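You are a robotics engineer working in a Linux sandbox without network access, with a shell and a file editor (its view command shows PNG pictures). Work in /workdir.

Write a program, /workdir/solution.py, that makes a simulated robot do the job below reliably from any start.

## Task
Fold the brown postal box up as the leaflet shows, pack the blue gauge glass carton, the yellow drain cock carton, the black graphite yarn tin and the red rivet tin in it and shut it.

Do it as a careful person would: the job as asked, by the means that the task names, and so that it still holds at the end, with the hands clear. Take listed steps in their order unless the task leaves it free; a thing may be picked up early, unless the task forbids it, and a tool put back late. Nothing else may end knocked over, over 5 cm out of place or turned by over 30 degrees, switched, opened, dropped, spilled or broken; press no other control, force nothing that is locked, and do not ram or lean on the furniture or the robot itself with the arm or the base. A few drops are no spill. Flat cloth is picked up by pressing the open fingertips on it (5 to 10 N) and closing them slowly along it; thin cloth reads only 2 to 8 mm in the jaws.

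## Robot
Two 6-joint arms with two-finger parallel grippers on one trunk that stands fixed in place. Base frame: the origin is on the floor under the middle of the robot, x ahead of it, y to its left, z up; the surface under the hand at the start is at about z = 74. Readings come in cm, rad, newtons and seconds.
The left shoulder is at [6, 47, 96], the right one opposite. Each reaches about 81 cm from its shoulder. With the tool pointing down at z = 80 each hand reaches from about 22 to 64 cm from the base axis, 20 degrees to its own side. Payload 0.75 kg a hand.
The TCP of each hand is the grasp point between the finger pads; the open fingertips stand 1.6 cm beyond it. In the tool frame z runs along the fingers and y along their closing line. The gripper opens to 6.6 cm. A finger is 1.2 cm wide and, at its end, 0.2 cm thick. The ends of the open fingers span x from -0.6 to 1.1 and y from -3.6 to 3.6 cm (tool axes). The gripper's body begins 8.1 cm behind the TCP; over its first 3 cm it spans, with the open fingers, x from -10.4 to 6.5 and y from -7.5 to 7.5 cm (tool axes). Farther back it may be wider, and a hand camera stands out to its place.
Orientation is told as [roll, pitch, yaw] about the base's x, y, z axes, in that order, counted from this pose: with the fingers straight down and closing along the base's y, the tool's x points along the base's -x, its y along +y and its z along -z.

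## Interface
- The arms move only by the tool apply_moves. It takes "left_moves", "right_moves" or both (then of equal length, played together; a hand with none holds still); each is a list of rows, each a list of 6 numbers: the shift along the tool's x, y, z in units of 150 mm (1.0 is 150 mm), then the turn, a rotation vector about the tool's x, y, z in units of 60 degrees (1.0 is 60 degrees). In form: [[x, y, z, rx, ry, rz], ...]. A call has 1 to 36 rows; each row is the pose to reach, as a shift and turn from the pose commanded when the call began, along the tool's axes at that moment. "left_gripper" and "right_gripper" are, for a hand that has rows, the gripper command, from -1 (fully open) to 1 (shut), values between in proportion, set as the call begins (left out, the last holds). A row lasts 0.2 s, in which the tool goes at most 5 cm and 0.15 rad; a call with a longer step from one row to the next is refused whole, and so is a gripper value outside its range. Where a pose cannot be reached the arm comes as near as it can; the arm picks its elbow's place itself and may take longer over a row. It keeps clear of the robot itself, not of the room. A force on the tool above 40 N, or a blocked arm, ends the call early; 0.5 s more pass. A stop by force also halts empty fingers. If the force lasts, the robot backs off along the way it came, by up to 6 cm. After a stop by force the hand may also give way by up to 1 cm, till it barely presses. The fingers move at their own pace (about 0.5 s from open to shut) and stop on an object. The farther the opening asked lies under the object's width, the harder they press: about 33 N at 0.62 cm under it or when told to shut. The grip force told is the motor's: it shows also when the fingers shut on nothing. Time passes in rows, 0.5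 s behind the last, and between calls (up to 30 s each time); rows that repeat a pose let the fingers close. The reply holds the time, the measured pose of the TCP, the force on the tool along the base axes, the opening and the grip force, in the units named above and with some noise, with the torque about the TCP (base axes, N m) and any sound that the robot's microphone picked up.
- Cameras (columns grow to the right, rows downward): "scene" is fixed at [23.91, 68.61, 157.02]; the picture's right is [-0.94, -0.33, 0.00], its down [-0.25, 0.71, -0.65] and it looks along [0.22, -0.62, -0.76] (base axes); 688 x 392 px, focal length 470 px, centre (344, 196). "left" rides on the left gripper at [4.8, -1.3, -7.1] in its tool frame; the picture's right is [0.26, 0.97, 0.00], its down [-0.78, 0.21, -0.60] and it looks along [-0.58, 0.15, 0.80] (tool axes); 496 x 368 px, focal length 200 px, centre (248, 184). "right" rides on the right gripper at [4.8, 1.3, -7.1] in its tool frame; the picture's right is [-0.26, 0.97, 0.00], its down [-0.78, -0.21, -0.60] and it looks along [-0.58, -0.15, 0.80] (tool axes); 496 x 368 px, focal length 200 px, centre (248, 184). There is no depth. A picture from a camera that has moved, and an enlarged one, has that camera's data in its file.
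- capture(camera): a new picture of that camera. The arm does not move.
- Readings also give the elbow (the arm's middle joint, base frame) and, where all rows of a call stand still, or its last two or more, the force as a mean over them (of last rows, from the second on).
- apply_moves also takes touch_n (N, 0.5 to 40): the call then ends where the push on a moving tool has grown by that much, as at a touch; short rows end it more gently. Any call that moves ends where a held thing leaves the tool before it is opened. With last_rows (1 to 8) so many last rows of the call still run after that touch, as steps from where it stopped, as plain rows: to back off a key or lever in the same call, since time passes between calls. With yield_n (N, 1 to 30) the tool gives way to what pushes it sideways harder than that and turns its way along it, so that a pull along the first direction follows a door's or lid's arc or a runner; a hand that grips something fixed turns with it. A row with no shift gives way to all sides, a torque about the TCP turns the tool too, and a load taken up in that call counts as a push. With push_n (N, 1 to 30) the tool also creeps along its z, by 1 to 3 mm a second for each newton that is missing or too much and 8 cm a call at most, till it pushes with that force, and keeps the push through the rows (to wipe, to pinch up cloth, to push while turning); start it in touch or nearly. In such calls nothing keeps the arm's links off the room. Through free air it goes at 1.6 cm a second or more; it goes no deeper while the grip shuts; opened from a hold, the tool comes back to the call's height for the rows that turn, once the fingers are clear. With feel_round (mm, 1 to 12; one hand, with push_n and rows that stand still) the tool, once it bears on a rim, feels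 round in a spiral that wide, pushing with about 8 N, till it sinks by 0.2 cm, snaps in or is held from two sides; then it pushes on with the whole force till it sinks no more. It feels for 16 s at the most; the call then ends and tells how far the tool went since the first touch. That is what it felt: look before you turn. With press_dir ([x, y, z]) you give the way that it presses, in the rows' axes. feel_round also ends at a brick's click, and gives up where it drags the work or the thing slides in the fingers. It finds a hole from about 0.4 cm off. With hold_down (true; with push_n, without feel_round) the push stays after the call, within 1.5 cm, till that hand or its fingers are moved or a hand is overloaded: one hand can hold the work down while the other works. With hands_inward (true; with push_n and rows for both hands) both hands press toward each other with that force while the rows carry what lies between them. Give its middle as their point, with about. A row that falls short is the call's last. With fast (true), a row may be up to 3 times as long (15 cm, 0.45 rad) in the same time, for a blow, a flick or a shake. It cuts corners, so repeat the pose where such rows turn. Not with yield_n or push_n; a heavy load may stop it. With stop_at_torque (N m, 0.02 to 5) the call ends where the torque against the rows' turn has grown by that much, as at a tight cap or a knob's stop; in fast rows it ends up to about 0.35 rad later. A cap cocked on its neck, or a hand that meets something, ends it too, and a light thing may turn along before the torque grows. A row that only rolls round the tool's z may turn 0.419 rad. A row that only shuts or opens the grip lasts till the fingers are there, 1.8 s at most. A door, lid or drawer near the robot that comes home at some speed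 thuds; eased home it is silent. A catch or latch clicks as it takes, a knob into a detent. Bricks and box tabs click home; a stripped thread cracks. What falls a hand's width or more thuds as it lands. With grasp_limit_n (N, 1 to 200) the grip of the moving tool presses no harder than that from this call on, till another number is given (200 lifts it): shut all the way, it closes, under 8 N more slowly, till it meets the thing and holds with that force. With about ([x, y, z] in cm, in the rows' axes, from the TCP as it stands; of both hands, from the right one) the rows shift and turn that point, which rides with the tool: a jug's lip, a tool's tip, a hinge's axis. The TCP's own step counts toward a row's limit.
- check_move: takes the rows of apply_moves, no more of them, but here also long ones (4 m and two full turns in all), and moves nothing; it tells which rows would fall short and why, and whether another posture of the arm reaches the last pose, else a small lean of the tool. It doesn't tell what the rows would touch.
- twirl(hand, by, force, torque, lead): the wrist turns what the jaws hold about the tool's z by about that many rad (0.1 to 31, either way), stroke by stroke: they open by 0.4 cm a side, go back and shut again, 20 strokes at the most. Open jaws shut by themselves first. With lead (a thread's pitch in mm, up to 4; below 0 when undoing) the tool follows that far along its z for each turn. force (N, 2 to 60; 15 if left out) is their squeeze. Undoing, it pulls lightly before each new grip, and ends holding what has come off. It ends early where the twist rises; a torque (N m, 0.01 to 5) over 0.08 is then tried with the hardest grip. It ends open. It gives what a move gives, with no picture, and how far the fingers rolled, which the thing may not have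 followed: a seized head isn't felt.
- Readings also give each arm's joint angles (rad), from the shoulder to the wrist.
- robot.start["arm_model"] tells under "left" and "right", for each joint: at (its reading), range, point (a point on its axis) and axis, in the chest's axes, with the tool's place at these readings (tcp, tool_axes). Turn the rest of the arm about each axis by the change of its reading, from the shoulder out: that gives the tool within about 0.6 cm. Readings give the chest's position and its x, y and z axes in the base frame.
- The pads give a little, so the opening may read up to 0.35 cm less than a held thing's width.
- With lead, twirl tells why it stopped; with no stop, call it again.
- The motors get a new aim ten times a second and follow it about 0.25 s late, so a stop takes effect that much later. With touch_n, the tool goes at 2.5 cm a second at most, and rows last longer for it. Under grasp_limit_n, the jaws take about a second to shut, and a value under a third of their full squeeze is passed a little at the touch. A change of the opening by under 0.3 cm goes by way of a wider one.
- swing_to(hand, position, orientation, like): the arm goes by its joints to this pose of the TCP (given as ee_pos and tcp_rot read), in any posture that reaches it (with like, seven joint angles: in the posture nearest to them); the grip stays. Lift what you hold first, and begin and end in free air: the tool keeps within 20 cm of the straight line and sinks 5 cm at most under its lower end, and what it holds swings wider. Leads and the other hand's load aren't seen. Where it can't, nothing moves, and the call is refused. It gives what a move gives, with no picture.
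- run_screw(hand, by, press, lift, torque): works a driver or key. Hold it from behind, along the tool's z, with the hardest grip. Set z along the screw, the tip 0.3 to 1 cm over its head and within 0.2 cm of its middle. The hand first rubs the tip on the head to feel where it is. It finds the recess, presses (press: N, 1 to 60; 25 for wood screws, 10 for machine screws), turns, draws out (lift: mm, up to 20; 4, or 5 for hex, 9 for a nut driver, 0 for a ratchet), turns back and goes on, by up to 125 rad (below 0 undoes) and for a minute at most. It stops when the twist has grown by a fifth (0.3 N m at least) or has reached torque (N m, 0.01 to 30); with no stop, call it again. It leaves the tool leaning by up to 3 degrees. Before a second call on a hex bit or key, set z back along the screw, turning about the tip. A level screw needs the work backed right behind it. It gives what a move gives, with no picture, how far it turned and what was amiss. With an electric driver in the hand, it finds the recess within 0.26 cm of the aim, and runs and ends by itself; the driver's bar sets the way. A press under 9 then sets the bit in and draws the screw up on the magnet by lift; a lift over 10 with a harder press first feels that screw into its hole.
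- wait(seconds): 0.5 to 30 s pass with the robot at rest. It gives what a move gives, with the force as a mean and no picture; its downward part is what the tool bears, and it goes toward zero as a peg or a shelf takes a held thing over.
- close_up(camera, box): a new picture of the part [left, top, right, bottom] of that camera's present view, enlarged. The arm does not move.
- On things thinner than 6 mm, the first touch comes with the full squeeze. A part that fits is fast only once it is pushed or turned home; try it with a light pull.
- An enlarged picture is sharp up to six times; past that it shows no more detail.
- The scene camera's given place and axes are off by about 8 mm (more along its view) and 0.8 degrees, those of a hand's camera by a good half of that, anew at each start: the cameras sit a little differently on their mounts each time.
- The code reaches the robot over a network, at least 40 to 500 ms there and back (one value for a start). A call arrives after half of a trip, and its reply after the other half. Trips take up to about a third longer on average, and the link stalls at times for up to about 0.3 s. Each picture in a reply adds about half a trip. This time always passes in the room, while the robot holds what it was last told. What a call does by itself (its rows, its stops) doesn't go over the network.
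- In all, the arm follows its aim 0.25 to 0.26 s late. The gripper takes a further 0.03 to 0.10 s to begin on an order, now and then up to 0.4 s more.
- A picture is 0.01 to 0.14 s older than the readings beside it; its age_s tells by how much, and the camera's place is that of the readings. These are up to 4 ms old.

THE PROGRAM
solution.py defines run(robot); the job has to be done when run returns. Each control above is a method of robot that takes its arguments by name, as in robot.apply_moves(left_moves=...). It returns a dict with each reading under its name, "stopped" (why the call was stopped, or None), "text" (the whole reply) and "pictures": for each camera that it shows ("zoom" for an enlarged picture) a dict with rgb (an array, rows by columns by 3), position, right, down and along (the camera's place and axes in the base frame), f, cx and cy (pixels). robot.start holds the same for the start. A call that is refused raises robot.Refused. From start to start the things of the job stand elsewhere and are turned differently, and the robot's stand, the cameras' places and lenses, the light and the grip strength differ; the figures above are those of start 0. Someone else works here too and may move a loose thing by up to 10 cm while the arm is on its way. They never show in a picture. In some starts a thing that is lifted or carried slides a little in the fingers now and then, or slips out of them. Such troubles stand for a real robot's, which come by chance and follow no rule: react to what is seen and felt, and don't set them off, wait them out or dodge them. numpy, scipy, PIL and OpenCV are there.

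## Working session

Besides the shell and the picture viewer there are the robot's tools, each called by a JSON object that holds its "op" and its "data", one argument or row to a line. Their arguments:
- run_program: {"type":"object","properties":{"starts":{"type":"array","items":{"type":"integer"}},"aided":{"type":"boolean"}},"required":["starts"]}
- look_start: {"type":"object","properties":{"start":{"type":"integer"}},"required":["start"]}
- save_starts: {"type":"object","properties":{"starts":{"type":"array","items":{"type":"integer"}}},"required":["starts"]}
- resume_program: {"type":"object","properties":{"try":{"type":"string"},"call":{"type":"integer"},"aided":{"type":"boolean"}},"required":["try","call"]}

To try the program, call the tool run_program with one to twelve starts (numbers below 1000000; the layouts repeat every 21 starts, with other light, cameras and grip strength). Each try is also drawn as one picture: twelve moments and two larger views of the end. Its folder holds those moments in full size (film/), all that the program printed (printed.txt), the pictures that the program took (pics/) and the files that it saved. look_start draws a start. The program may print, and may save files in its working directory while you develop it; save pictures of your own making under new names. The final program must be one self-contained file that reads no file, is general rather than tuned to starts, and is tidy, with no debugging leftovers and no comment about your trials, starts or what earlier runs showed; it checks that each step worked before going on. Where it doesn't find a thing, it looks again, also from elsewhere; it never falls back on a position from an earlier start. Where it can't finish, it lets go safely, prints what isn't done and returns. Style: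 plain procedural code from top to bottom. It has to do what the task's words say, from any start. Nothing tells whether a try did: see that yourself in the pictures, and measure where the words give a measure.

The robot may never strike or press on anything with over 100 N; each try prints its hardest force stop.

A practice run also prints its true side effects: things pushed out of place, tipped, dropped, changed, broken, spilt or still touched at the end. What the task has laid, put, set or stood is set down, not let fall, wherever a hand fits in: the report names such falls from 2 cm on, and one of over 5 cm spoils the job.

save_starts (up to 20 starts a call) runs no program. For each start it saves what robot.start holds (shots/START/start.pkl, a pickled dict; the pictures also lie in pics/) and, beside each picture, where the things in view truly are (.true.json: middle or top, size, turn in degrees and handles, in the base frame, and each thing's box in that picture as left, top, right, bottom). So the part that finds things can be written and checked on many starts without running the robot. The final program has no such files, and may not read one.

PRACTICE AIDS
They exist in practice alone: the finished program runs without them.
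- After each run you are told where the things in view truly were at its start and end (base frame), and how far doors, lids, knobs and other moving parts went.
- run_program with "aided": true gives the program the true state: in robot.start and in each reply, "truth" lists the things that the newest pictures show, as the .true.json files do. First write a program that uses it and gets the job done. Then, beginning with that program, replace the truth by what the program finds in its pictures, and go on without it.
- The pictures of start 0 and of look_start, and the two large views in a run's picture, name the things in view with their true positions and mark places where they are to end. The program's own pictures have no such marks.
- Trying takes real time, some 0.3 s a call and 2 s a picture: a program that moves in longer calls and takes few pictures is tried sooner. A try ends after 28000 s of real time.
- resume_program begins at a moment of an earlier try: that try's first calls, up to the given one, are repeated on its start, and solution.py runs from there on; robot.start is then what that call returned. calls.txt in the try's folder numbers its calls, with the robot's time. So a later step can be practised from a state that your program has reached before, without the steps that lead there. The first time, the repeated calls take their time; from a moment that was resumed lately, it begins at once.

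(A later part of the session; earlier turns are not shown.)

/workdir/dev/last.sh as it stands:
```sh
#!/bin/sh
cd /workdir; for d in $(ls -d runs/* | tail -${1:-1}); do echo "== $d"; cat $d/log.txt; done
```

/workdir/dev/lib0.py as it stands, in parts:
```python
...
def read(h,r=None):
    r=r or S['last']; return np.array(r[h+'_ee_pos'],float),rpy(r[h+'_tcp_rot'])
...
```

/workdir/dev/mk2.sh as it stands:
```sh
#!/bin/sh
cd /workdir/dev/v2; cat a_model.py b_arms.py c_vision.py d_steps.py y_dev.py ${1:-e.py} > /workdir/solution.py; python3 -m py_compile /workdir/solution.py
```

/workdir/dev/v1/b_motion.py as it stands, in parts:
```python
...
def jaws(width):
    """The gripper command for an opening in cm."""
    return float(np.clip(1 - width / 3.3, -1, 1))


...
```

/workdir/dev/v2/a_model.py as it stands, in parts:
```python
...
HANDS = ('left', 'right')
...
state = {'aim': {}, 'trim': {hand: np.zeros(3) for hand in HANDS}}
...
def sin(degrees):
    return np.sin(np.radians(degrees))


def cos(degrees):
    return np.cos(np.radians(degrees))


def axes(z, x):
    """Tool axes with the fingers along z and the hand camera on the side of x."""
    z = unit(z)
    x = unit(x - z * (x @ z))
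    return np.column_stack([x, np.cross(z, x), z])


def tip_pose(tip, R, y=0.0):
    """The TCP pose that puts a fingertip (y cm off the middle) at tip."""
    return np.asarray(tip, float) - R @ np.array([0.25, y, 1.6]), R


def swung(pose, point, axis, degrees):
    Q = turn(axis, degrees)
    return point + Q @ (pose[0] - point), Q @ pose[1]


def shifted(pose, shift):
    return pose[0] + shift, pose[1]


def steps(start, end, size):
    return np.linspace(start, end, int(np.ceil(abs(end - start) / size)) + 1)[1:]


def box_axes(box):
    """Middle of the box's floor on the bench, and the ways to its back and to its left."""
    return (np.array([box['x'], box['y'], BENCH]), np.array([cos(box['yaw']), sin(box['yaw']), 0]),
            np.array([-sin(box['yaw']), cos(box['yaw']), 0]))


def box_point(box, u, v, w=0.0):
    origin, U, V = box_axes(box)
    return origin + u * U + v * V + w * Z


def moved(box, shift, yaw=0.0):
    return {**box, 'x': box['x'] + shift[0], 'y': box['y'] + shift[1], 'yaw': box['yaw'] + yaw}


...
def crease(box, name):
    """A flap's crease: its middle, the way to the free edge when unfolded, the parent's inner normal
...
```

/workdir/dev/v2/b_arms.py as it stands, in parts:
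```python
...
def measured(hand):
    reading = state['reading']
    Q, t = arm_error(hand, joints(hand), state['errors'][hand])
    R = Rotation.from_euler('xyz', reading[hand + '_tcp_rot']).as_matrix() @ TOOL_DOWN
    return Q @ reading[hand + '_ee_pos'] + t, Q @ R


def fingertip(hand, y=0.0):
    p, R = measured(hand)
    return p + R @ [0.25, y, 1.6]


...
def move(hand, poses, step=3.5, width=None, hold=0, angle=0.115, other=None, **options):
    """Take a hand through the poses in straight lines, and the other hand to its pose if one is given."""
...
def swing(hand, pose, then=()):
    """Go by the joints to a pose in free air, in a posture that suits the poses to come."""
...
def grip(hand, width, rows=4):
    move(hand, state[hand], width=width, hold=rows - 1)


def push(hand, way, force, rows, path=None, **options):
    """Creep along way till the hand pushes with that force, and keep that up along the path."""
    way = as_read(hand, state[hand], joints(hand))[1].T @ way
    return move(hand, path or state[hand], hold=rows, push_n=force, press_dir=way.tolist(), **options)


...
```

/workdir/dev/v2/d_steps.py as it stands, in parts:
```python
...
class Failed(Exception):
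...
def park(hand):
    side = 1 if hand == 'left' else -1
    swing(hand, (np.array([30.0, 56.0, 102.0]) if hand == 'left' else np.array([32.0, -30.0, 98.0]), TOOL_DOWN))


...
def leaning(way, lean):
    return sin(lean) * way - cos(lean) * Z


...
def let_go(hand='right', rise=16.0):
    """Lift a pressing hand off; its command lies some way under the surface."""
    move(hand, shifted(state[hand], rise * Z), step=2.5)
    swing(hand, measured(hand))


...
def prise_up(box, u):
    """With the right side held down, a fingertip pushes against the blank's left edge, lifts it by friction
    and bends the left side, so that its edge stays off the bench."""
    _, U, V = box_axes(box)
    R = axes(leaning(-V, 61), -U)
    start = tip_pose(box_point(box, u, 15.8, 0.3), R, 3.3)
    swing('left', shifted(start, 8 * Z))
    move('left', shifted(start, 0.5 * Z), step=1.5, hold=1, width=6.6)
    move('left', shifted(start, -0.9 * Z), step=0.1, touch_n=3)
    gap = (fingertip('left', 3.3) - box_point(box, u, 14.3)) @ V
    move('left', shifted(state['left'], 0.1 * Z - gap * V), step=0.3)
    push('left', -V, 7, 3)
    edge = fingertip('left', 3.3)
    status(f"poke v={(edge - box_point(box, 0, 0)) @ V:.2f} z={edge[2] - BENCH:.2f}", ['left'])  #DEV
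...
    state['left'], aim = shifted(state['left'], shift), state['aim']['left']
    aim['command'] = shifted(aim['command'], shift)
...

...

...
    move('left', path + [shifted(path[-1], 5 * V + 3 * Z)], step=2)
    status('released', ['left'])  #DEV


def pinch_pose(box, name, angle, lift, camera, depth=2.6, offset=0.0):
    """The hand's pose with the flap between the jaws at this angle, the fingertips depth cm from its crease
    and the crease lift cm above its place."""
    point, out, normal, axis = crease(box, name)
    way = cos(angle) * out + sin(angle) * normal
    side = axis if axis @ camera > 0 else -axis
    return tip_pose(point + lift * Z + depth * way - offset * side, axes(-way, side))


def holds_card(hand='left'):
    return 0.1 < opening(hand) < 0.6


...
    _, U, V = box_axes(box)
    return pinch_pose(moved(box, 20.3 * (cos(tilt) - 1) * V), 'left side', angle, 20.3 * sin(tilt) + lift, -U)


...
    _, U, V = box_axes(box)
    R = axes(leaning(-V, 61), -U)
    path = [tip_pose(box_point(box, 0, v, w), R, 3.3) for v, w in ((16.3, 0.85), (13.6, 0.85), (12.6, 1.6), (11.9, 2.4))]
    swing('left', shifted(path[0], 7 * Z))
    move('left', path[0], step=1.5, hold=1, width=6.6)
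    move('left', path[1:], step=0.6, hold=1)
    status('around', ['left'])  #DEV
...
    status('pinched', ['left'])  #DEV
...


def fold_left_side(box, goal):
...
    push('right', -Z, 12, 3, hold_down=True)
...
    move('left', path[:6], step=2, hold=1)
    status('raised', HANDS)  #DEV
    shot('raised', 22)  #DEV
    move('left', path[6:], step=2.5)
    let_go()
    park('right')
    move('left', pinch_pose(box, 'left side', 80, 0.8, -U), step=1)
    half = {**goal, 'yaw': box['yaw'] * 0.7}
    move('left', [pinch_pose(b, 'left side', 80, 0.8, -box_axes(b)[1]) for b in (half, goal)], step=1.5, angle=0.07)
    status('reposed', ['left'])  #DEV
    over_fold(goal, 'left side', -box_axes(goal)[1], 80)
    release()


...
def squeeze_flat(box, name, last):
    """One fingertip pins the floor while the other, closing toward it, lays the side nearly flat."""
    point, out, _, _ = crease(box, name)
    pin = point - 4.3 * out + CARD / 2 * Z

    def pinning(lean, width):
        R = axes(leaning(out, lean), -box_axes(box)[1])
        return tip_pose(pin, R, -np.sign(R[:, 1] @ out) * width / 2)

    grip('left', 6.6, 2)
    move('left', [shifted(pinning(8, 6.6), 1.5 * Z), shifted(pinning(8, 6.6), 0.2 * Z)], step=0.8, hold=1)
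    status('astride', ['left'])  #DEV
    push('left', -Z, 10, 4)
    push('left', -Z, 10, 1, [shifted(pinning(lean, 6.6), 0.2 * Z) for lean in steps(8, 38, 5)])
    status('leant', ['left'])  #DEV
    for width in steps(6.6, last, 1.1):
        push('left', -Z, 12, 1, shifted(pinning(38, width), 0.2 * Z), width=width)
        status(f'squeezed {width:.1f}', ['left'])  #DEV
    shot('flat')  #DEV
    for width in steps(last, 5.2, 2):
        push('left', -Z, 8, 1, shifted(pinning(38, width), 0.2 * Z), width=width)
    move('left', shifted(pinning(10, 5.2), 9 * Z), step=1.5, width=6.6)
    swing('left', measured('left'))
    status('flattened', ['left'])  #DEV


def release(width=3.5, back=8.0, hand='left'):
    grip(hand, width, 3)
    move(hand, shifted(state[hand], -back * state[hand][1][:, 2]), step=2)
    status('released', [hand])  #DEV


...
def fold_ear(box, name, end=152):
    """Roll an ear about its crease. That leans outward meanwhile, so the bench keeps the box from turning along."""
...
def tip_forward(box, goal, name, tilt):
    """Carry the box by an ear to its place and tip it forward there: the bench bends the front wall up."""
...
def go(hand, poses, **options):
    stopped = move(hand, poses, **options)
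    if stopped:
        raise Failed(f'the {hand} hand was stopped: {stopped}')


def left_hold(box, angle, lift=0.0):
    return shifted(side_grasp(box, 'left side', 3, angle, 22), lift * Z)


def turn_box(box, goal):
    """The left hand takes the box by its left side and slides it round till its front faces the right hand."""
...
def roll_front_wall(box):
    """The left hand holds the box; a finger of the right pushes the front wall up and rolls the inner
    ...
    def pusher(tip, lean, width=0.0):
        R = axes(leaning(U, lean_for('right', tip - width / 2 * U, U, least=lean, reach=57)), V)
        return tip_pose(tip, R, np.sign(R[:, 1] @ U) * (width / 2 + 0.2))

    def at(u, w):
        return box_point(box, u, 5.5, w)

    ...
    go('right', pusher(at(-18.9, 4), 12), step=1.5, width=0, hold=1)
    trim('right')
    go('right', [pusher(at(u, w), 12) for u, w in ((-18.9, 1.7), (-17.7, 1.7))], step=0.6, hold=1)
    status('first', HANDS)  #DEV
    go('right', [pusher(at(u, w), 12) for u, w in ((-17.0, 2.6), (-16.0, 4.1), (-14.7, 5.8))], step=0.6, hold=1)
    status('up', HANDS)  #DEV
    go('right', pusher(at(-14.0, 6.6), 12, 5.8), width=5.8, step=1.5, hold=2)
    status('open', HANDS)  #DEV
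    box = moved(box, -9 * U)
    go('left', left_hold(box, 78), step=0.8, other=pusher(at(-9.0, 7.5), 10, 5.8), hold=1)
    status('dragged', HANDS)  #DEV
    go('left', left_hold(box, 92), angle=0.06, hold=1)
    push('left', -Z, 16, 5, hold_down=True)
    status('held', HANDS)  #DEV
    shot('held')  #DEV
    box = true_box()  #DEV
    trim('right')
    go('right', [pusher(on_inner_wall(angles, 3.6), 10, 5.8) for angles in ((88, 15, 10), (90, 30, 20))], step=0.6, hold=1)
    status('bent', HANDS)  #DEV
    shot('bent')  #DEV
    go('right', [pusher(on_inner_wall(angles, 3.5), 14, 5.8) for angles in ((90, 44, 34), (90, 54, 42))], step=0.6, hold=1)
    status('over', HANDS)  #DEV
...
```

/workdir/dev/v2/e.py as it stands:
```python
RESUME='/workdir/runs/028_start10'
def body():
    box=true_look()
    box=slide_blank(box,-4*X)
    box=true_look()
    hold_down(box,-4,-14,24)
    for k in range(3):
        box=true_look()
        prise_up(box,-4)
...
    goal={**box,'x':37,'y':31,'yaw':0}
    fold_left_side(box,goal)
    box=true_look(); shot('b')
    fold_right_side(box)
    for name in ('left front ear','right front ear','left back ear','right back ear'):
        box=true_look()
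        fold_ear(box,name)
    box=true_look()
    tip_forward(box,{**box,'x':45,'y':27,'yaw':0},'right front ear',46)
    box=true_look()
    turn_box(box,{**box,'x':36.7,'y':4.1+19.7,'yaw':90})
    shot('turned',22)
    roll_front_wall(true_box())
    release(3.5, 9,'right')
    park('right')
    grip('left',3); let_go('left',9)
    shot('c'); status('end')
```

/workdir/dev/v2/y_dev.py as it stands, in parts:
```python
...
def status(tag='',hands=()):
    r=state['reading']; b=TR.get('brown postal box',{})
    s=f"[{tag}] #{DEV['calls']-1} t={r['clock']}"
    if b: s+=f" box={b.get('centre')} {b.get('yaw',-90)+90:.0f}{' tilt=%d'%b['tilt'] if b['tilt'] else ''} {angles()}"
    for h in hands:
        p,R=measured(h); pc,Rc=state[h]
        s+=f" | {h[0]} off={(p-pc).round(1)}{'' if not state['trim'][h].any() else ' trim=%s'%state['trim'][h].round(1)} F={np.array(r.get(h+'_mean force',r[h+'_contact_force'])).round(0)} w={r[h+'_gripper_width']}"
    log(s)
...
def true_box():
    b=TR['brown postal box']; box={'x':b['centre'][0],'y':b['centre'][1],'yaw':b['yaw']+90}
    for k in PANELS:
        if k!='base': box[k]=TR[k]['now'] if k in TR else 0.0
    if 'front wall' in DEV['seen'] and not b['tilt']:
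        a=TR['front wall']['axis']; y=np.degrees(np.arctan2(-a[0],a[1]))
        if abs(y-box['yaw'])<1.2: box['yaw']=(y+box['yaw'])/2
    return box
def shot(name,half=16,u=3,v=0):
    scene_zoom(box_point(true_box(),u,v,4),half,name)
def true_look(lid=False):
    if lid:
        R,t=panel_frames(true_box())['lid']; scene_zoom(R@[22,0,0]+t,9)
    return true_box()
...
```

```bash
cd /workdir/dev/v2; python3 - <<'E'
s=open('d_steps.py').read()
a=s.index('def lift_edge('); b=s.index('def pinch_pose(')
s=s[:a]+s[b:]
a=s.index("    hinge, last = edge - 25.1 * V, 0"); b=s.index('def pinch_pose(')
s=s[:a]+'''    hinge, shift = edge - 25.1 * V, measured('left')[0] - state['left'][0]
    state['left'], aim = shifted(state['left'], shift), state['aim']['left']
    aim['command'] = shifted(aim['command'], shift)
    touching = state['left']

    def lifted(angle, inward):
        return swung(shifted(touching, -inward * V), hinge, U, angle)

    move('left', [lifted(angle, angle / 30) for angle in np.r_[1:6, 7:32:2]], hold=1)
    status(f"lifted reach {np.linalg.norm(fingertip('left', 3.3) - hinge):.1f}", ['left'])  #DEV
    path = [lifted(angle, inward) for angle, inward in ((26, 0.2), (21, -0.6), (16, -1.4), (11, -2.4))]
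    move('left', path + [shifted(path[-1], 5 * V + 3 * Z)], step=2)
    status('released', ['left'])  #DEV


'''+s[b:]
s=s.replace("and bends the left side, so that its edge stays off the bench. Returns whether the finger kept its hold.","and bends the left side, so that its edge stays off the bench.")
a=s.index('def fold_left_side('); b=s.index("    path = [raised(tilt, tilt + 10")
s=s[:a]+'''def raised(box, tilt, angle, lift=0.0):
    """The left hand's pose at the left side when the floor is tilted about its right crease."""
    _, U, V = box_axes(box)
    return pinch_pose(moved(box, 20.3 * (cos(tilt) - 1) * V), 'left side', angle, 20.3 * sin(tilt) + lift, -U)


def scoop_left_side(box):
    """Slip the lower finger under the left side and pinch it. Returns whether it is in the jaws."""
    _, U, V = box_axes(box)
    R = axes(leaning(-V, 61), -U)
    path = [tip_pose(box_point(box, 0, v, w), R, 3.3) for v, w in ((16.3, 0.85), (13.6, 0.85), (12.6, 1.6), (11.9, 2.4))]
    swing('left', shifted(path[0], 7 * Z))
    move('left', path[0], step=1.5, hold=1, width=6.6)
    move('left', path[1:], step=0.6, hold=1)
    status('around', ['left'])  #DEV
    move('left', raised(box, 11, 29, 0.3), step=0.5, hold=3, width=0)
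    status('pinched', ['left'])  #DEV
    return holds_card()


def fold_left_side(box, goal):
    U = box_axes(box)[1]
    push('right', -Z, 12, 3, hold_down=True)
'''+s[b:]
s=s.replace("path = [raised(tilt, tilt + 10, 0.7) for tilt in (25, 35, 45, 55, 65, 72)] + [raised(tilt, 80) for tilt in (55, 40, 25)]",
"path = [raised(box, tilt, tilt + 10, 0.7) for tilt in (25, 35, 45, 55, 65, 72)]\n    path += [raised(box, tilt, 80) for tilt in (55, 40, 25)]")
open('d_steps.py','w').write(s)
s=open('e.py').read()
s=s.replace("""        if prise_up(box,-4): break
""","""        prise_up(box,-4)
        if scoop_left_side(box): break
""")
open('e.py','w').write(s)
E
sed -n '/^def prise_up/,/^def over_fold/p' d_steps.py | grep -v '#DEV' | tail -32; sh /workdir/dev/mk2.sh
```

```text
    return pinch_pose(moved(box, 20.3 * (cos(tilt) - 1) * V), 'left side', angle, 20.3 * sin(tilt) + lift, -U)


def scoop_left_side(box):
    """Slip the lower finger under the left side and pinch it. Returns whether it is in the jaws."""
    _, U, V = box_axes(box)
    R = axes(leaning(-V, 61), -U)
    path = [tip_pose(box_point(box, 0, v, w), R, 3.3) for v, w in ((16.3, 0.85), (13.6, 0.85), (12.6, 1.6), (11.9, 2.4))]
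    swing('left', shifted(path[0], 7 * Z))
    move('left', path[0], step=1.5, hold=1, width=6.6)
    move('left', path[1:], step=0.6, hold=1)
    move('left', raised(box, 11, 29, 0.3), step=0.5, hold=3, width=0)
    return holds_card()


def fold_left_side(box, goal):
    U = box_axes(box)[1]
    push('right', -Z, 12, 3, hold_down=True)
    path = [raised(box, tilt, tilt + 10, 0.7) for tilt in (25, 35, 45, 55, 65, 72)]
    path += [raised(box, tilt, 80) for tilt in (55, 40, 25)]
    move('left', path[:6], step=2, hold=1)
    move('left', path[6:], step=2.5)
    let_go()
    park('right')
    move('left', pinch_pose(box, 'left side', 80, 0.8, -U), step=1)
    half = {**goal, 'yaw': box['yaw'] * 0.7}
    move('left', [pinch_pose(b, 'left side', 80, 0.8, -box_axes(b)[1]) for b in (half, goal)], step=1.5, angle=0.07)
    over_fold(goal, 'left side', -box_axes(goal)[1], 80)
    release()


def over_fold(box, name, camera, start, end=138):
```

{"op": "resume_program", "data": {
  "try": "028_start10",
  "call": 51,
  "aided": true
}}

```text
start 10: the program crashed; ended at 149 s after 38 calls; force stops 1, the hardest at 40 N; side effects: none; picture: runs/056_start10/film.png
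truly, at the start (base frame, cm): brown postal box middle [42.6, 28.2, 74.1], turned -63.0 degrees; blue gauge glass carton middle [43.2, -1.3, 76.0], turned -82.0 degrees; brown postal box inside top [42.8, 28.2, 74.3], turned -63.0 degrees; yellow drain cock carton middle [31.6, -2.5, 76.0], turned -82.0 degrees; black graphite yarn tin middle [44.5, -10.4, 75.9], turned -82.0 degrees; red rivet tin middle [32.9, -11.6, 75.9], turned -82.0 degrees; order board middle [37.6, -5.9, 74.5], turned -82.0 degrees; brown postal box front wall middle [33.6, 23.6, 74.1], turned to -0.0 degrees (shut 90.0, open 0.0); brown postal box wall top middle [31.2, 22.3, 74.1], turned to -0.0 degrees (shut 90.0, open 0.0); brown postal box inner wall middle [28.8, 21.1, 74.1], turned to -0.0 degrees (shut 90.0, open 0.0); brown postal box right front ear middle [39.2, 12.3, 74.1], turned to -0.0 degrees (shut 90.0, open 0.0); brown postal box right side middle [48.3, 17.0, 74.1], turned to 0.0 degrees (shut 90.0, open 0.0); brown postal box left front ear middle [27.8, 34.7, 74.1], turned to -0.0 degrees (shut 90.0, open 0.0); brown postal box left side middle [36.9, 39.4, 74.1], turned to 0.0 degrees (shut 90.0, open 0.0); brown postal box back wall middle [51.6, 32.7, 74.1], turned to -0.0 degrees (shut 90.0, open 0.0); brown postal box right back ear middle [57.2, 21.5, 74.1], turned to 0.0 degrees (shut 90.0, open 0.0)
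truly, at the end (base frame, cm): brown postal box middle [37.8, 32.3, 74.1], turned -91.0 degrees; blue gauge glass carton middle [43.2, -1.3, 76.0], turned -82.0 degrees; brown postal box inside top [38.0, 32.3, 74.3], turned -91.0 degrees; yellow drain cock carton middle [31.6, -2.5, 76.0], turned -82.0 degrees; black graphite yarn tin middle [44.5, -10.4, 75.9], turned -82.0 degrees; red rivet tin middle [32.9, -11.6, 75.9], turned -82.0 degrees; brown postal box right side middle [37.5, 19.8, 74.3], turned to 4.1 degrees (shut 90.0, open 0.0); brown postal box right back ear middle [47.5, 19.6, 74.4], turned to 0.7 degrees (shut 90.0, open 0.0); brown postal box right front ear middle [27.3, 20.0, 74.4], turned to 0.9 degrees (shut 90.0, open 0.0); brown postal box back wall middle [47.9, 32.1, 74.2], turned to 0.0 degrees (shut 90.0, open 0.0); brown postal box front wall middle [27.7, 32.5, 74.2], turned to 0.2 degrees (shut 90.0, open 0.0); brown postal box wall top middle [25.0, 32.6, 74.2], turned to -0.0 degrees (shut 90.0, open 0.0); brown postal box right lid wing middle [57.5, 20.4, 74.2], turned to 1.4 degrees (shut 90.0, open 0.0); brown postal box inner wall middle [22.3, 32.6, 74.2], turned to -0.0 degrees (shut 90.0, open 0.0); order board middle [37.6, -5.9, 74.5], turned -82.0 degrees; brown postal box lid middle [57.4, 31.9, 74.2], turned to -0.0 degrees (shut 90.0, open 0.0)
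truly, parts that move: brown postal box front wall turns from 90 (shut) to 0 (open) degrees: -0 at the start, -0 to 0.6 on the way, 0.2 at the end; brown postal box wall top turns from 90 (shut) to 0 (open) degrees: -0 at the start, -0 to -0 on the way, -0 at the end; brown postal box inner wall turns from 90 (shut) to 0 (open) degrees: -0 at the start, -0 to -0 on the way, -0 at the end; brown postal box right front ear turns from 90 (shut) to 0 (open) degrees: -0 at the start, -0 to 1 on the way, 0.9 at the end; brown postal box right side turns from 90 (shut) to 0 (open) degrees: 0 at the start, -0.2 to 12.5 on the way, 4.1 at the end; brown postal box left front ear turns from 90 (shut) to 0 (open) degrees: -0 at the start, -0.5 to 0.1 on the way, -0.5 at the end; brown postal box left side turns from 90 (shut) to 0 (open) degrees: 0 at the start, 0 to 133.4 on the way, 68.4 at the end; brown postal box back wall turns from 90 (shut) to 0 (open) degrees: -0 at the start, -0.3 to 2.6 on the way, 0 at the end
Traceback (most recent call last):
  File "solution.py", line 1011, in run
    try: body()
         ~~~~^^
  File "solution.py", line 1035, in body
    fold_right_side(box)
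    ~~~~~~~~~~~~~~~^^^^^
  File "solution.py", line 809, in fold_right_side
    raise Failed('the right side is not in the jaws')
<run_path>.Failed: the right side is not in the jaws
```

```bash
cd /workdir; sh dev/last.sh | cut -c1-210
```

```text
== runs/056_start10
resumed 69.1 69.1
[down [-0.34 -0.26  0.46]] #60 t=85.7 box=[39.6, 28.3, 74.2] 27  | r off=[-0.1  0.3  0.4] F=[2. 4. 7.] w=0.0
[hold [0.39 0.91 0.46]] #61 t=88.1 box=[39.9, 28.9, 74.2] 27  | r off=[0.6 1.4 0.4] F=[-5. -8. 17.] w=0.0
  text ["stopped in row 6 (left hand): the force on the tool changed by as much as was asked; the commanded pose now lies on the row's line, as far along as the tool got"]
[poke v=14.79 z=0.46] #66 t=97.9 box=[40.2, 28.9, 74.2] 26  | l off=[ 0.2  0.6 -0. ] F=[-5. 11. -9.] w=6.6
[lifted reach 23.8] #67 t=102.5 box=[40.3, 28.8, 74.4] 26 tilt=1 ls=11 | l off=[-0.2 -0.6  0.2] F=[ 1.  0. -9.] w=6.6
[released] #68 t=105.5 box=[40.3, 28.8, 74.3] 26 tilt=1 ls=11 | l off=[-0.4 -0.9  0.2] F=[ 0. -2. -8.] w=6.6
[around] #71 t=111.7 box=[40.3, 28.8, 75.0] 26 tilt=5 ls=13 rs=4 | l off=[ 0.1  0.1 -0.2] F=[  4.   3. -11.] w=6.6
[pinched] #72 t=113.9 box=[39.7, 29.1, 76.4] 27 tilt=12 ls=16 rs=11 bw=3 | l off=[-0.2 -1.  -0.2] F=[ 11. -11. -14.] w=0.17
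  !! STOP left #74 stopped in row 16 (right hand): the force on the tool passed its limit at 40 N (the readings are fro
  text ['stops so far: 1, the hardest at 40 N', 'stopped in row 16 (right hand): the force on the tool passed its limit at 40 N (the readings are from after the stop); the commanded pose is now the measured one
[raised] #74 t=119.3 box=[42.7, 24.2, 85.9] 25 tilt=56 ls=16 rs=12 | l off=[0. 0. 0.] F=[ 6. -1.  6.] w=0.17 | r off=[1.6 1.  0.1] F=[4. 4. 0.] w=0.0
  text ['stops so far: 1, the hardest at 40 N']
  !! short right [ 0.93 -0.33  1.57] 7deg goal [41.39 12.54 91.67] #77
[reposed] #81 t=132.1 box=[37.7, 30.8, 75.3] 1 tilt=6 ls=72 rs=7 bw=2 | l off=[ 0.1 -0.5  0.2] F=[-8.  1.  3.] w=0.18
[left side 138] #82 t=134.9 box=[37.4, 29.5, 74.7] 1 tilt=3 ls=133 rs=7 | l off=[-0.2 -0.6  0.2] F=[-6.  6.  6.] w=0.18
[released] #85 t=140.9 box=[37.6, 30.8, 74.2] 0 ls=68 rs=7 | l off=[-0.2 -0.1 -0. ] F=[-1. -1. -7.] w=3.48
[around] #88 t=146.6 box=[37.7, 31.9, 74.3] -1 tilt=1  | l off=[-0.3 -0.5  0.2] F=[  9. -17.  -2.] w=3.95
[pinched] #89 t=148.4 box=[37.8, 32.3, 74.1] -1 rs=4 | l off=[ 0.  -0.1  0.1] F=[ 6. -9. -2.] w=0.0
```

```bash
cd /workdir/dev/v2; sed -i 's/hold_down(box,-4,-14,24)/hold_down(box,-5,-13,20)/; s/prise_up(box,-4)/prise_up(box,-5)/' e.py; sed -i 's/path = \[raised(box, tilt, tilt + 10, 0.7) for tilt/path = [raised(box, tilt, tilt + 10, -0.2) for tilt/' d_steps.py; sh /workdir/dev/mk2.sh
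```

```text
(no output)
```

{"op": "resume_program", "data": {
  "try": "028_start10",
  "call": 51,
  "aided": true
}}

```text
start 10: the program crashed; ended at 314 s after 100 calls; force stops 0; side effects: post box left side is still touched; picture: runs/057_start10/film.png
truly, at the start (base frame, cm): brown postal box middle [42.6, 28.2, 74.1], turned -63.0 degrees; blue gauge glass carton middle [43.2, -1.3, 76.0], turned -82.0 degrees; brown postal box inside top [42.8, 28.2, 74.3], turned -63.0 degrees; yellow drain cock carton middle [31.6, -2.5, 76.0], turned -82.0 degrees; black graphite yarn tin middle [44.5, -10.4, 75.9], turned -82.0 degrees; red rivet tin middle [32.9, -11.6, 75.9], turned -82.0 degrees; order board middle [37.6, -5.9, 74.5], turned -82.0 degrees; brown postal box front wall middle [33.6, 23.6, 74.1], turned to -0.0 degrees (shut 90.0, open 0.0); brown postal box wall top middle [31.2, 22.3, 74.1], turned to -0.0 degrees (shut 90.0, open 0.0); brown postal box inner wall middle [28.8, 21.1, 74.1], turned to -0.0 degrees (shut 90.0, open 0.0); brown postal box right front ear middle [39.2, 12.3, 74.1], turned to -0.0 degrees (shut 90.0, open 0.0); brown postal box right side middle [48.3, 17.0, 74.1], turned to 0.0 degrees (shut 90.0, open 0.0); brown postal box left front ear middle [27.8, 34.7, 74.1], turned to -0.0 degrees (shut 90.0, open 0.0); brown postal box left side middle [36.9, 39.4, 74.1], turned to 0.0 degrees (shut 90.0, open 0.0); brown postal box back wall middle [51.6, 32.7, 74.1], turned to -0.0 degrees (shut 90.0, open 0.0); brown postal box right back ear middle [57.2, 21.5, 74.1], turned to 0.0 degrees (shut 90.0, open 0.0)
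truly, at the end (base frame, cm): brown postal box middle [36.4, 28.0, 74.3], turned -15.0 degrees; blue gauge glass carton middle [43.2, -1.3, 76.0], turned -82.0 degrees; brown postal box inside top [36.5, 28.2, 74.5], turned -15.0 degrees; yellow drain cock carton middle [31.6, -2.5, 76.0], turned -82.0 degrees; black graphite yarn tin middle [44.5, -10.4, 75.9], turned -82.0 degrees; red rivet tin middle [32.9, -11.6, 75.9], turned -82.0 degrees; brown postal box left side middle [26.0, 30.8, 76.8], turned to 73.1 degrees (shut 90.0, open 0.0); brown postal box left back ear middle [30.5, 37.7, 77.5], turned to 79.4 degrees (shut 90.0, open 0.0); brown postal box left front ear middle [26.6, 22.4, 77.5], turned to 78.6 degrees (shut 90.0, open 0.0); brown postal box back wall middle [39.0, 37.7, 74.3], turned to -0.4 degrees (shut 90.0, open 0.0); brown postal box left lid wing middle [30.4, 50.2, 74.5], turned to 0.2 degrees (shut 90.0, open 0.0); brown postal box front wall middle [33.9, 18.4, 75.0], turned to 17.3 degrees (shut 90.0, open 0.0); brown postal box lid middle [41.5, 47.0, 74.3], turned to 0.0 degrees (shut 90.0, open 0.0); brown postal box right back ear middle [46.4, 33.5, 77.2], turned to 77.8 degrees (shut 90.0, open 0.0); brown postal box wall top middle [33.2, 15.8, 75.8], turned to 1.3 degrees (shut 90.0, open 0.0); brown postal box inner wall middle [32.6, 13.4, 76.7], turned to 1.3 degrees (shut 90.0, open 0.0)
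truly, parts that move: brown postal box front wall turns from 90 (shut) to 0 (open) degrees: -0 at the start, -0 to 39.7 on the way, 17.3 at the end; brown postal box wall top turns from 90 (shut) to 0 (open) degrees: -0 at the start, -0.1 to 3.7 on the way, 1.3 at the end; brown postal box inner wall turns from 90 (shut) to 0 (open) degrees: -0 at the start, -0 to 2.1 on the way, 1.3 at the end; brown postal box right front ear turns from 90 (shut) to 0 (open) degrees: -0 at the start, -3.6 to 145.9 on the way, 78.3 at the end; brown postal box right side turns from 90 (shut) to 0 (open) degrees: 0 at the start, -0.1 to 137.9 on the way, 76 at the end; brown postal box left front ear turns from 90 (shut) to 0 (open) degrees: -0 at the start, -2.1 to 148.7 on the way, 78.6 at the end; brown postal box left side turns from 90 (shut) to 0 (open) degrees: 0 at the start, 0 to 135.6 on the way, 73.1 at the end; brown postal box back wall turns from 90 (shut) to 0 (open) degrees: -0 at the start, -1.5 to 10.6 on the way, -0.4 at the end
Traceback (most recent call last):
  File "solution.py", line 1011, in run
    try: body()
         ~~~~^^
  File "solution.py", line 1042, in body
    turn_box(box,{**box,'x':36.7,'y':4.1+19.7,'yaw':90})
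    ~~~~~~~~^^^^^^^^^^^^^^^^^^^^^^^^^^^^^^^^^^^^^^^^^^^^
  File "solution.py", line 884, in turn_box
    go('left', [left_hold(box, angle + 4, 0.3)] + path, step=1.3, angle=0.07, hold=1)
    ~~^^^^^^^^^^^^^^^^^^^^^^^^^^^^^^^^^^^^^^^^^^^^^^^^^^^^^^^^^^^^^^^^^^^^^^^^^^^^^^^
  File "solution.py", line 871, in go
    raise Failed(f'the {hand} hand was stopped: {stopped}')
<run_path>.Failed: the left hand was stopped: out of reach
```

```bash
cd /workdir; sh dev/last.sh | grep -v "^  text \['stops" | cut -c1-210
```

```text
== runs/057_start10
resumed 69.1 69.1
[down [-0.35 -0.28  0.42]] #60 t=85.7 box=[39.6, 28.2, 74.2] 26  | r off=[-0.2  0.3  0.4] F=[3. 5. 6.] w=0.0
[hold [0.2  0.56 0.45]] #61 t=88.0 box=[40.0, 28.9, 74.2] 26  | r off=[0.3 1.1 0.3] F=[-5. -8. 16.] w=0.0
  text ["stopped in row 6 (left hand): the force on the tool changed by as much as was asked; the commanded pose now lies on the row's line, as far along as the tool got"]
[poke v=14.63 z=0.47] #66 t=98.0 box=[40.3, 28.8, 74.2] 26  | l off=[0.3 0.5 0. ] F=[-5.  9. -8.] w=6.6
[lifted reach 24.1] #67 t=102.8 box=[40.9, 27.6, 78.5] 26 tilt=25 ls=32 rs=25 fw=2 bw=7 | l off=[ 0.  -0.1  0.2] F=[-1.  5. -5.] w=6.6
[released] #68 t=105.8 box=[40.5, 28.5, 74.5] 26 tilt=2 ls=11 rs=2 | l off=[-0.3 -0.9  0.1] F=[ 0. -2. -8.] w=6.6
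[around] #71 t=112.0 box=[40.5, 28.5, 74.9] 26 tilt=4 ls=12 rs=4 | l off=[ 0.1  0.1 -0.2] F=[  4.   3. -11.] w=6.6
[pinched] #72 t=114.2 box=[39.8, 29.0, 76.3] 27 tilt=12 ls=16 rs=12 fw=2 bw=3 | l off=[-0.2 -0.9 -0.3] F=[  9.  -9. -14.] w=0.19
[raised] #74 t=120.1 box=[43.1, 22.5, 84.9] 33 tilt=71 ls=12 rs=62 bw=11 | l off=[-0.6 -0.3  0.4] F=[-15.   8.   5.] w=0.2 | r off=[1.1 1.4 0.7] F=[ 4.  6. 16.] w=0.0
  !! short right [-0.    0.   -2.76] 0deg goal [40.28 12.91 91.7 ] #77
[reposed] #81 t=133.2 box=[37.4, 31.2, 75.1] 1 tilt=5 ls=74 rs=26 | l off=[-0.1  0.   0. ] F=[-8. -1.  3.] w=0.18
[left side 138] #82 t=136.0 box=[36.8, 30.2, 74.5] -1 tilt=2 ls=136 rs=26 | l off=[-0.4 -0.  -0.1] F=[-6.  5.  5.] w=0.18
[released] #85 t=142.5 box=[37.4, 31.3, 74.2] 0 ls=70 rs=26 | l off=[-0.2  0.3 -0.1] F=[ 0. -1. -8.] w=3.5
[around] #88 t=148.2 box=[37.4, 31.3, 74.2] 0 rs=26 | l off=[-0.3 -0.3 -0. ] F=[ 10. -17.  -4.] w=3.94
[pinched] #89 t=149.9 box=[37.5, 31.5, 74.1] 0 rs=38 | l off=[-0.1 -0.1  0.1] F=[ 5. -9. -1.] w=0.2
[right side 138] #90 t=156.5 box=[38.0, 31.3, 74.1] -1 ls=69 rs=137 rfe=-2 rbe=-2 | l off=[ 0.3 -0.   0.2] F=[3. 0. 9.] w=0.2
[astride] #93 t=164.1 box=[37.5, 31.2, 74.1] 1 ls=69 rs=71 | l off=[-0.  -0.   0.1] F=[-3.  2. 13.] w=6.56
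[leant] #95 t=168.0 box=[38.1, 30.8, 74.1] 1 ls=69 rs=88 | l off=[ 0.6 -0.4  0.1] F=[-0. -0. 18.] w=6.44
[squeezed 5.5] #96 t=169.6 box=[38.1, 30.8, 74.1] 1 ls=69 rs=98 | l off=[ 0.5 -0.7  0.1] F=[-0. -3. 14.] w=5.43
[squeezed 4.5] #97 t=170.8 box=[38.1, 31.0, 74.1] 0 ls=69 rs=107 | l off=[ 0.3 -0.9  0.1] F=[ 0. -5. 13.] w=4.35
[squeezed 3.4] #98 t=172.6 box=[38.1, 31.3, 74.1] 0 ls=69 rs=116 | l off=[ 0.2 -1.1  0.1] F=[-0. -6. 16.] w=3.18
[squeezed 2.4] #99 t=174.5 box=[38.1, 31.6, 74.1] 0 ls=69 rs=137 rfe=-2 rbe=-2 | l off=[ 0.2 -1.1  0. ] F=[-0. -6. 14.] w=1.57
[squeezed 1.3] #100 t=175.6 box=[38.1, 31.7, 74.1] 0 ls=69 rs=138 rfe=-3 rbe=-3 | l off=[ 0.1 -1.5  0.3] F=[ 1. -8. 14.] w=1.42
  !! short left [-0.2  -0.02 -1.49] 0deg goal [37.86 23.06 85.33] #104
[flattened] #105 t=181.4 box=[38.1, 32.8, 74.2] -1 ls=69 rs=76 | l off=[0. 0. 0.] F=[ 0. -0. -1.] w=6.62
[around] #107 t=186.0 box=[38.1, 32.8, 74.2] -1 ls=69 rs=76 | l off=[0.2 0.1 0.1] F=[3. 1. 5.] w=3.21
[left front ear 152] #110 t=198.8 box=[38.5, 33.1, 74.1] 1 ls=73 rs=76 lfe=149 | l off=[-0.1 -0.1  0.2] F=[-10.  -1.  12.] w=0.18
[released] #113 t=205.6 box=[38.5, 33.0, 74.2] 1 ls=70 rs=76 lfe=80 | l off=[-0.1 -0.  -0.2] F=[-0.  0. -7.] w=2.47
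[around] #115 t=209.9 box=[38.5, 33.0, 74.2] 1 ls=70 rs=76 lfe=80 | l off=[ 0.1 -0.1 -0. ] F=[ 1. -2.  4.] w=3.17
[right front ear 152] #118 t=222.5 box=[39.2, 32.5, 74.2] -3 ls=70 rs=71 lfe=79 rfe=146 | l off=[0.1 0.1 0. ] F=[-8.  8.  4.] w=0.17
[released] #121 t=229.3 box=[39.0, 32.6, 74.2] -3 ls=70 rs=77 lfe=79 rfe=78 | l off=[ 0.1 -0.1 -0.2] F=[ 1.  0. -7.] w=2.47
[around] #123 t=235.4 box=[39.0, 32.6, 74.2] -3 ls=70 rs=77 lfe=79 | l off=[ 0.  -0.   0.1] F=[2. 1. 4.] w=3.18
[left back ear 152] #126 t=248.2 box=[38.8, 32.7, 74.2] -4 ls=72 rs=77 lfe=79 lbe=149 | l off=[ 0.1 -0.1  0.1] F=[11. -0. -3.] w=0.16
[released] #129 t=255.9 box=[38.8, 32.7, 74.1] -4 ls=70 rs=77 lfe=79 rfe=78 lbe=80 | l off=[-0.1  0.1 -0.5] F=[ 0.  1. -7.] w=2.47
[around] #131 t=262.5 box=[38.8, 32.7, 74.1] -4 ls=70 rs=77 rfe=78 lbe=80 | l off=[-0.1 -0.1 -0. ] F=[ 2. -3.  4.] w=3.19
[right back ear 152] #134 t=275.1 box=[38.0, 32.5, 74.2] -1 ls=70 rs=71 rfe=78 lbe=80 rbe=146 | l off=[0.1 0.2 0.1] F=[ 6. -4. -1.] w=0.22
[released] #137 t=281.9 box=[38.0, 32.8, 74.2] -1 ls=70 rs=77 lfe=79 rfe=78 lbe=80 rbe=78 | l off=[-0.2 -0.  -0.3] F=[ 1. -1. -8.] w=2.48
[around] #139 t=286.0 box=[38.0, 32.8, 74.2] -1 ls=70 rs=77 lfe=79 rfe=78 lbe=80 rbe=78 | l off=[ 0.  -0.1 -0.2] F=[ 1. -2.  3.] w=3.19
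[placed] #141 t=290.7 box=[43.3, 28.1, 74.4] 8 tilt=1 ls=70 rs=87 lfe=79 rfe=96 lbe=80 rbe=78 | l off=[-0.1  0.1 -0.2] F=[-8.  7.  4.] w=0.22
[half] #142 t=292.9 box=[42.8, 27.9, 77.5] 8 tilt=22 ls=70 rs=91 lfe=79 rfe=94 lbe=80 rbe=78 fw=16 wt=4 iw=2 | l off=[ 0.2  0.  -0. ] F=[ 7. -8. -3.] w=0.23
[tipped] #143 t=295.0 box=[41.2, 27.5, 79.9] 6 tilt=44 ls=70 rs=92 lfe=79 rfe=92 lbe=80 rbe=78 fw=40 wt=3 iw=2 bw=-2 | l off=[-0.  -0.2  0.1] F=[ 1. -3.  6.] w=0.2
[released] #147 t=301.8 box=[43.8, 28.0, 74.2] 6 ls=70 rs=76 lfe=79 rfe=78 lbe=80 rbe=78 fw=17 | l off=[-0.   0.  -0.3] F=[ 1.  0. -7.] w=2.47
[around] #149 t=306.3 box=[43.8, 28.0, 74.2] 6 ls=70 lfe=79 lbe=80 rbe=78 fw=17 | l off=[ 0.1  0.1 -0.1] F=[2. 1. 3.] w=3.19
  !! short left [1.35 6.84 0.32] 15deg goal [25.66 27.63 77.22] #151
  text ["left hand out of reach, approached as far as the arm can: row 26 (row 26: the arm would meet the robot's body; short by 0.7 cm and 0.052 rad)"]
```

```bash
cd /workdir/dev/v2; grep -n -E " 1(5[4-9]|6[0-2])\.[0-9] s" /workdir/runs/057_start10/calls.txt; python3 - <<'E'
s=open('d_steps.py').read()
s=s.replace("push('left', -Z, 12, 1, shifted(pinning(38, width), 0.2 * Z), width=width)","push('left', -Z, 24, 1, shifted(pinning(38, width), 0.2 * Z), width=width)")
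s=s.replace("push('left', -Z, 10, 1, [shifted(pinning(lean, 6.6), 0.2 * Z) for lean in steps(8, 38, 5)])","push('left', -Z, 20, 2, [shifted(pinning(lean, 6.6), 0.2 * Z) for lean in steps(8, 38, 5)])")
s=s.replace("""    box = moved(box, -9 * U)
    go('left', left_hold(box, 78), step=0.8, other=pusher(at(-9.0, 7.5), 10, 5.8), hold=1)
    status('dragged', HANDS)  #DEV
    go('left', left_hold(box, 92), angle=0.06, hold=1)
""","""    box = moved(box, -9 * U)
    go('left', left_hold(box, 78), step=0.8, other=pusher(at(-9.0, 7.5), 10, 5.8), hold=1)
    status('dragged', HANDS)  #DEV
    box = moved(box, 3.5 * V)
    go('left', left_hold(box, 92), angle=0.06, other=pusher(at(-8.6, 7.8), 10, 5.8), hold=1)
""")
open('d_steps.py','w').write(s)
open('e.py','w').write('''RESUME='/workdir/runs/057_start10'
def body():
    squeeze_flat(true_box(), 'right side', 1.3)
    for name in ('left front ear','right front ear','left back ear','right back ear'):
        box=true_look()
        fold_ear(box,name)
    box=true_look()
    tip_forward(box,{**box,'x':45,'y':27,'yaw':0},'right front ear',46)
    box=true_look()
    turn_box(box,{**box,'x':41,'y':4.1+19.7,'yaw':90})
    shot('turned',22)
    roll_front_wall(true_box())
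    release(3.5, 9,'right')
    park('right')
    grip('left',3); let_go('left',9)
    shot('c'); status('end')
''')
E
sh /workdir/dev/mk2.sh
```

```text
90:90 156.5 s apply_moves
91:91 159.5 s apply_moves
92:92 161.9 s apply_moves
```

{"op": "resume_program", "data": {
  "try": "057_start10",
  "call": 91,
  "aided": true
}}

```text
start 10: the program crashed; ended at 345 s after 78 calls; force stops 0; side effects: post box front is still touched; post box inner is still touched; post box left side is still touched; picture: runs/058_start10/film.png
truly, at the start (base frame, cm): brown postal box middle [42.6, 28.2, 74.1], turned -63.0 degrees; blue gauge glass carton middle [43.2, -1.3, 76.0], turned -82.0 degrees; brown postal box inside top [42.8, 28.2, 74.3], turned -63.0 degrees; yellow drain cock carton middle [31.6, -2.5, 76.0], turned -82.0 degrees; black graphite yarn tin middle [44.5, -10.4, 75.9], turned -82.0 degrees; red rivet tin middle [32.9, -11.6, 75.9], turned -82.0 degrees; order board middle [37.6, -5.9, 74.5], turned -82.0 degrees; brown postal box front wall middle [33.6, 23.6, 74.1], turned to -0.0 degrees (shut 90.0, open 0.0); brown postal box wall top middle [31.2, 22.3, 74.1], turned to -0.0 degrees (shut 90.0, open 0.0); brown postal box inner wall middle [28.8, 21.1, 74.1], turned to -0.0 degrees (shut 90.0, open 0.0); brown postal box right front ear middle [39.2, 12.3, 74.1], turned to -0.0 degrees (shut 90.0, open 0.0); brown postal box right side middle [48.3, 17.0, 74.1], turned to 0.0 degrees (shut 90.0, open 0.0); brown postal box left front ear middle [27.8, 34.7, 74.1], turned to -0.0 degrees (shut 90.0, open 0.0); brown postal box left side middle [36.9, 39.4, 74.1], turned to 0.0 degrees (shut 90.0, open 0.0); brown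 postal box back wall middle [51.6, 32.7, 74.1], turned to -0.0 degrees (shut 90.0, open 0.0); brown postal box right back ear middle [57.2, 21.5, 74.1], turned to 0.0 degrees (shut 90.0, open 0.0)
truly, at the end (base frame, cm): brown postal box middle [38.3, 15.6, 74.2], turned 3.0 degrees; blue gauge glass carton middle [43.2, -1.3, 76.0], turned -82.0 degrees; brown postal box inside top [38.3, 15.7, 74.3], turned 3.0 degrees; yellow drain cock carton middle [31.6, -2.5, 76.0], turned -82.0 degrees; black graphite yarn tin middle [44.5, -10.4, 75.9], turned -82.0 degrees; brown postal box left front ear middle [31.5, 7.8, 76.5], turned to 89.7 degrees (shut 90.0, open 0.0); brown postal box left side middle [28.2, 15.0, 76.6], turned to 91.0 degrees (shut 90.0, open 0.0); brown postal box left back ear middle [30.4, 23.0, 76.5], turned to 78.9 degrees (shut 90.0, open 0.0); brown postal box wall top middle [38.7, 8.3, 78.9], turned to 97.8 degrees (shut 90.0, open 0.0); brown postal box inner wall middle [38.6, 10.3, 77.3], turned to 34.0 degrees (shut 90.0, open 0.0); brown postal box front wall middle [38.7, 7.9, 76.6], turned to 90.1 degrees (shut 90.0, open 0.0); brown postal box back wall middle [37.8, 25.6, 74.2], turned to 0.2 degrees (shut 90.0, open 0.0); order board middle [37.6, -5.9, 74.5], turned -82.0 degrees; brown postal box left lid wing middle [25.7, 34.8, 74.2], turned to 0.2 degrees (shut 90.0, open 0.0); brown postal box right side middle [48.4, 16.1, 76.6], turned to 90.1 degrees (shut 90.0, open 0.0); brown postal box right back ear middle [45.4, 23.8, 76.5], turned to 77.7 degrees (shut 90.0, open 0.0)
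truly, parts that move: brown postal box front wall turns from 90 (shut) to 0 (open) degrees: -0 at the start, -0 to 91.3 on the way, 90.1 at the end; brown postal box wall top turns from 90 (shut) to 0 (open) degrees: -0 at the start, -0.1 to 98.2 on the way, 97.8 at the end; brown postal box inner wall turns from 90 (shut) to 0 (open) degrees: -0 at the start, -0 to 34 on the way, 34 at the end; brown postal box right front ear turns from 90 (shut) to 0 (open) degrees: -0 at the start, -16 to 146.6 on the way, 89.7 at the end; brown postal box right side turns from 90 (shut) to 0 (open) degrees: 0 at the start, -0.1 to 144.3 on the way, 90.1 at the end; brown postal box left front ear turns from 90 (shut) to 0 (open) degrees: -0 at the start, -1.8 to 150.1 on the way, 89.7 at the end; brown postal box left side turns from 90 (shut) to 0 (open) degrees: 0 at the start, 0 to 135.6 on the way, 91 at the end; brown postal box back wall turns from 90 (shut) to 0 (open) degrees: -0 at the start, -1.3 to 10.6 on the way, 0.2 at the end
Traceback (most recent call last):
  File "solution.py", line 1012, in run
    try: body()
         ~~~~^^
  File "solution.py", line 1034, in body
    roll_front_wall(true_box())
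    ~~~~~~~~~~~~~~~^^^^^^^^^^^^
  File "solution.py", line 930, in roll_front_wall
    go('right', pusher(at(u, w), lean, width), width=width, step=0.6, hold=1)
    ~~^^^^^^^^^^^^^^^^^^^^^^^^^^^^^^^^^^^^^^^^^^^^^^^^^^^^^^^^^^^^^^^^^^^^^^^
  File "solution.py", line 871, in go
    raise Failed(f'the {hand} hand was stopped: {stopped}')
<run_path>.Failed: the right hand was stopped: stopped in row 3 (right hand): the held thing left the tool; the commanded pose is now the measured one
```

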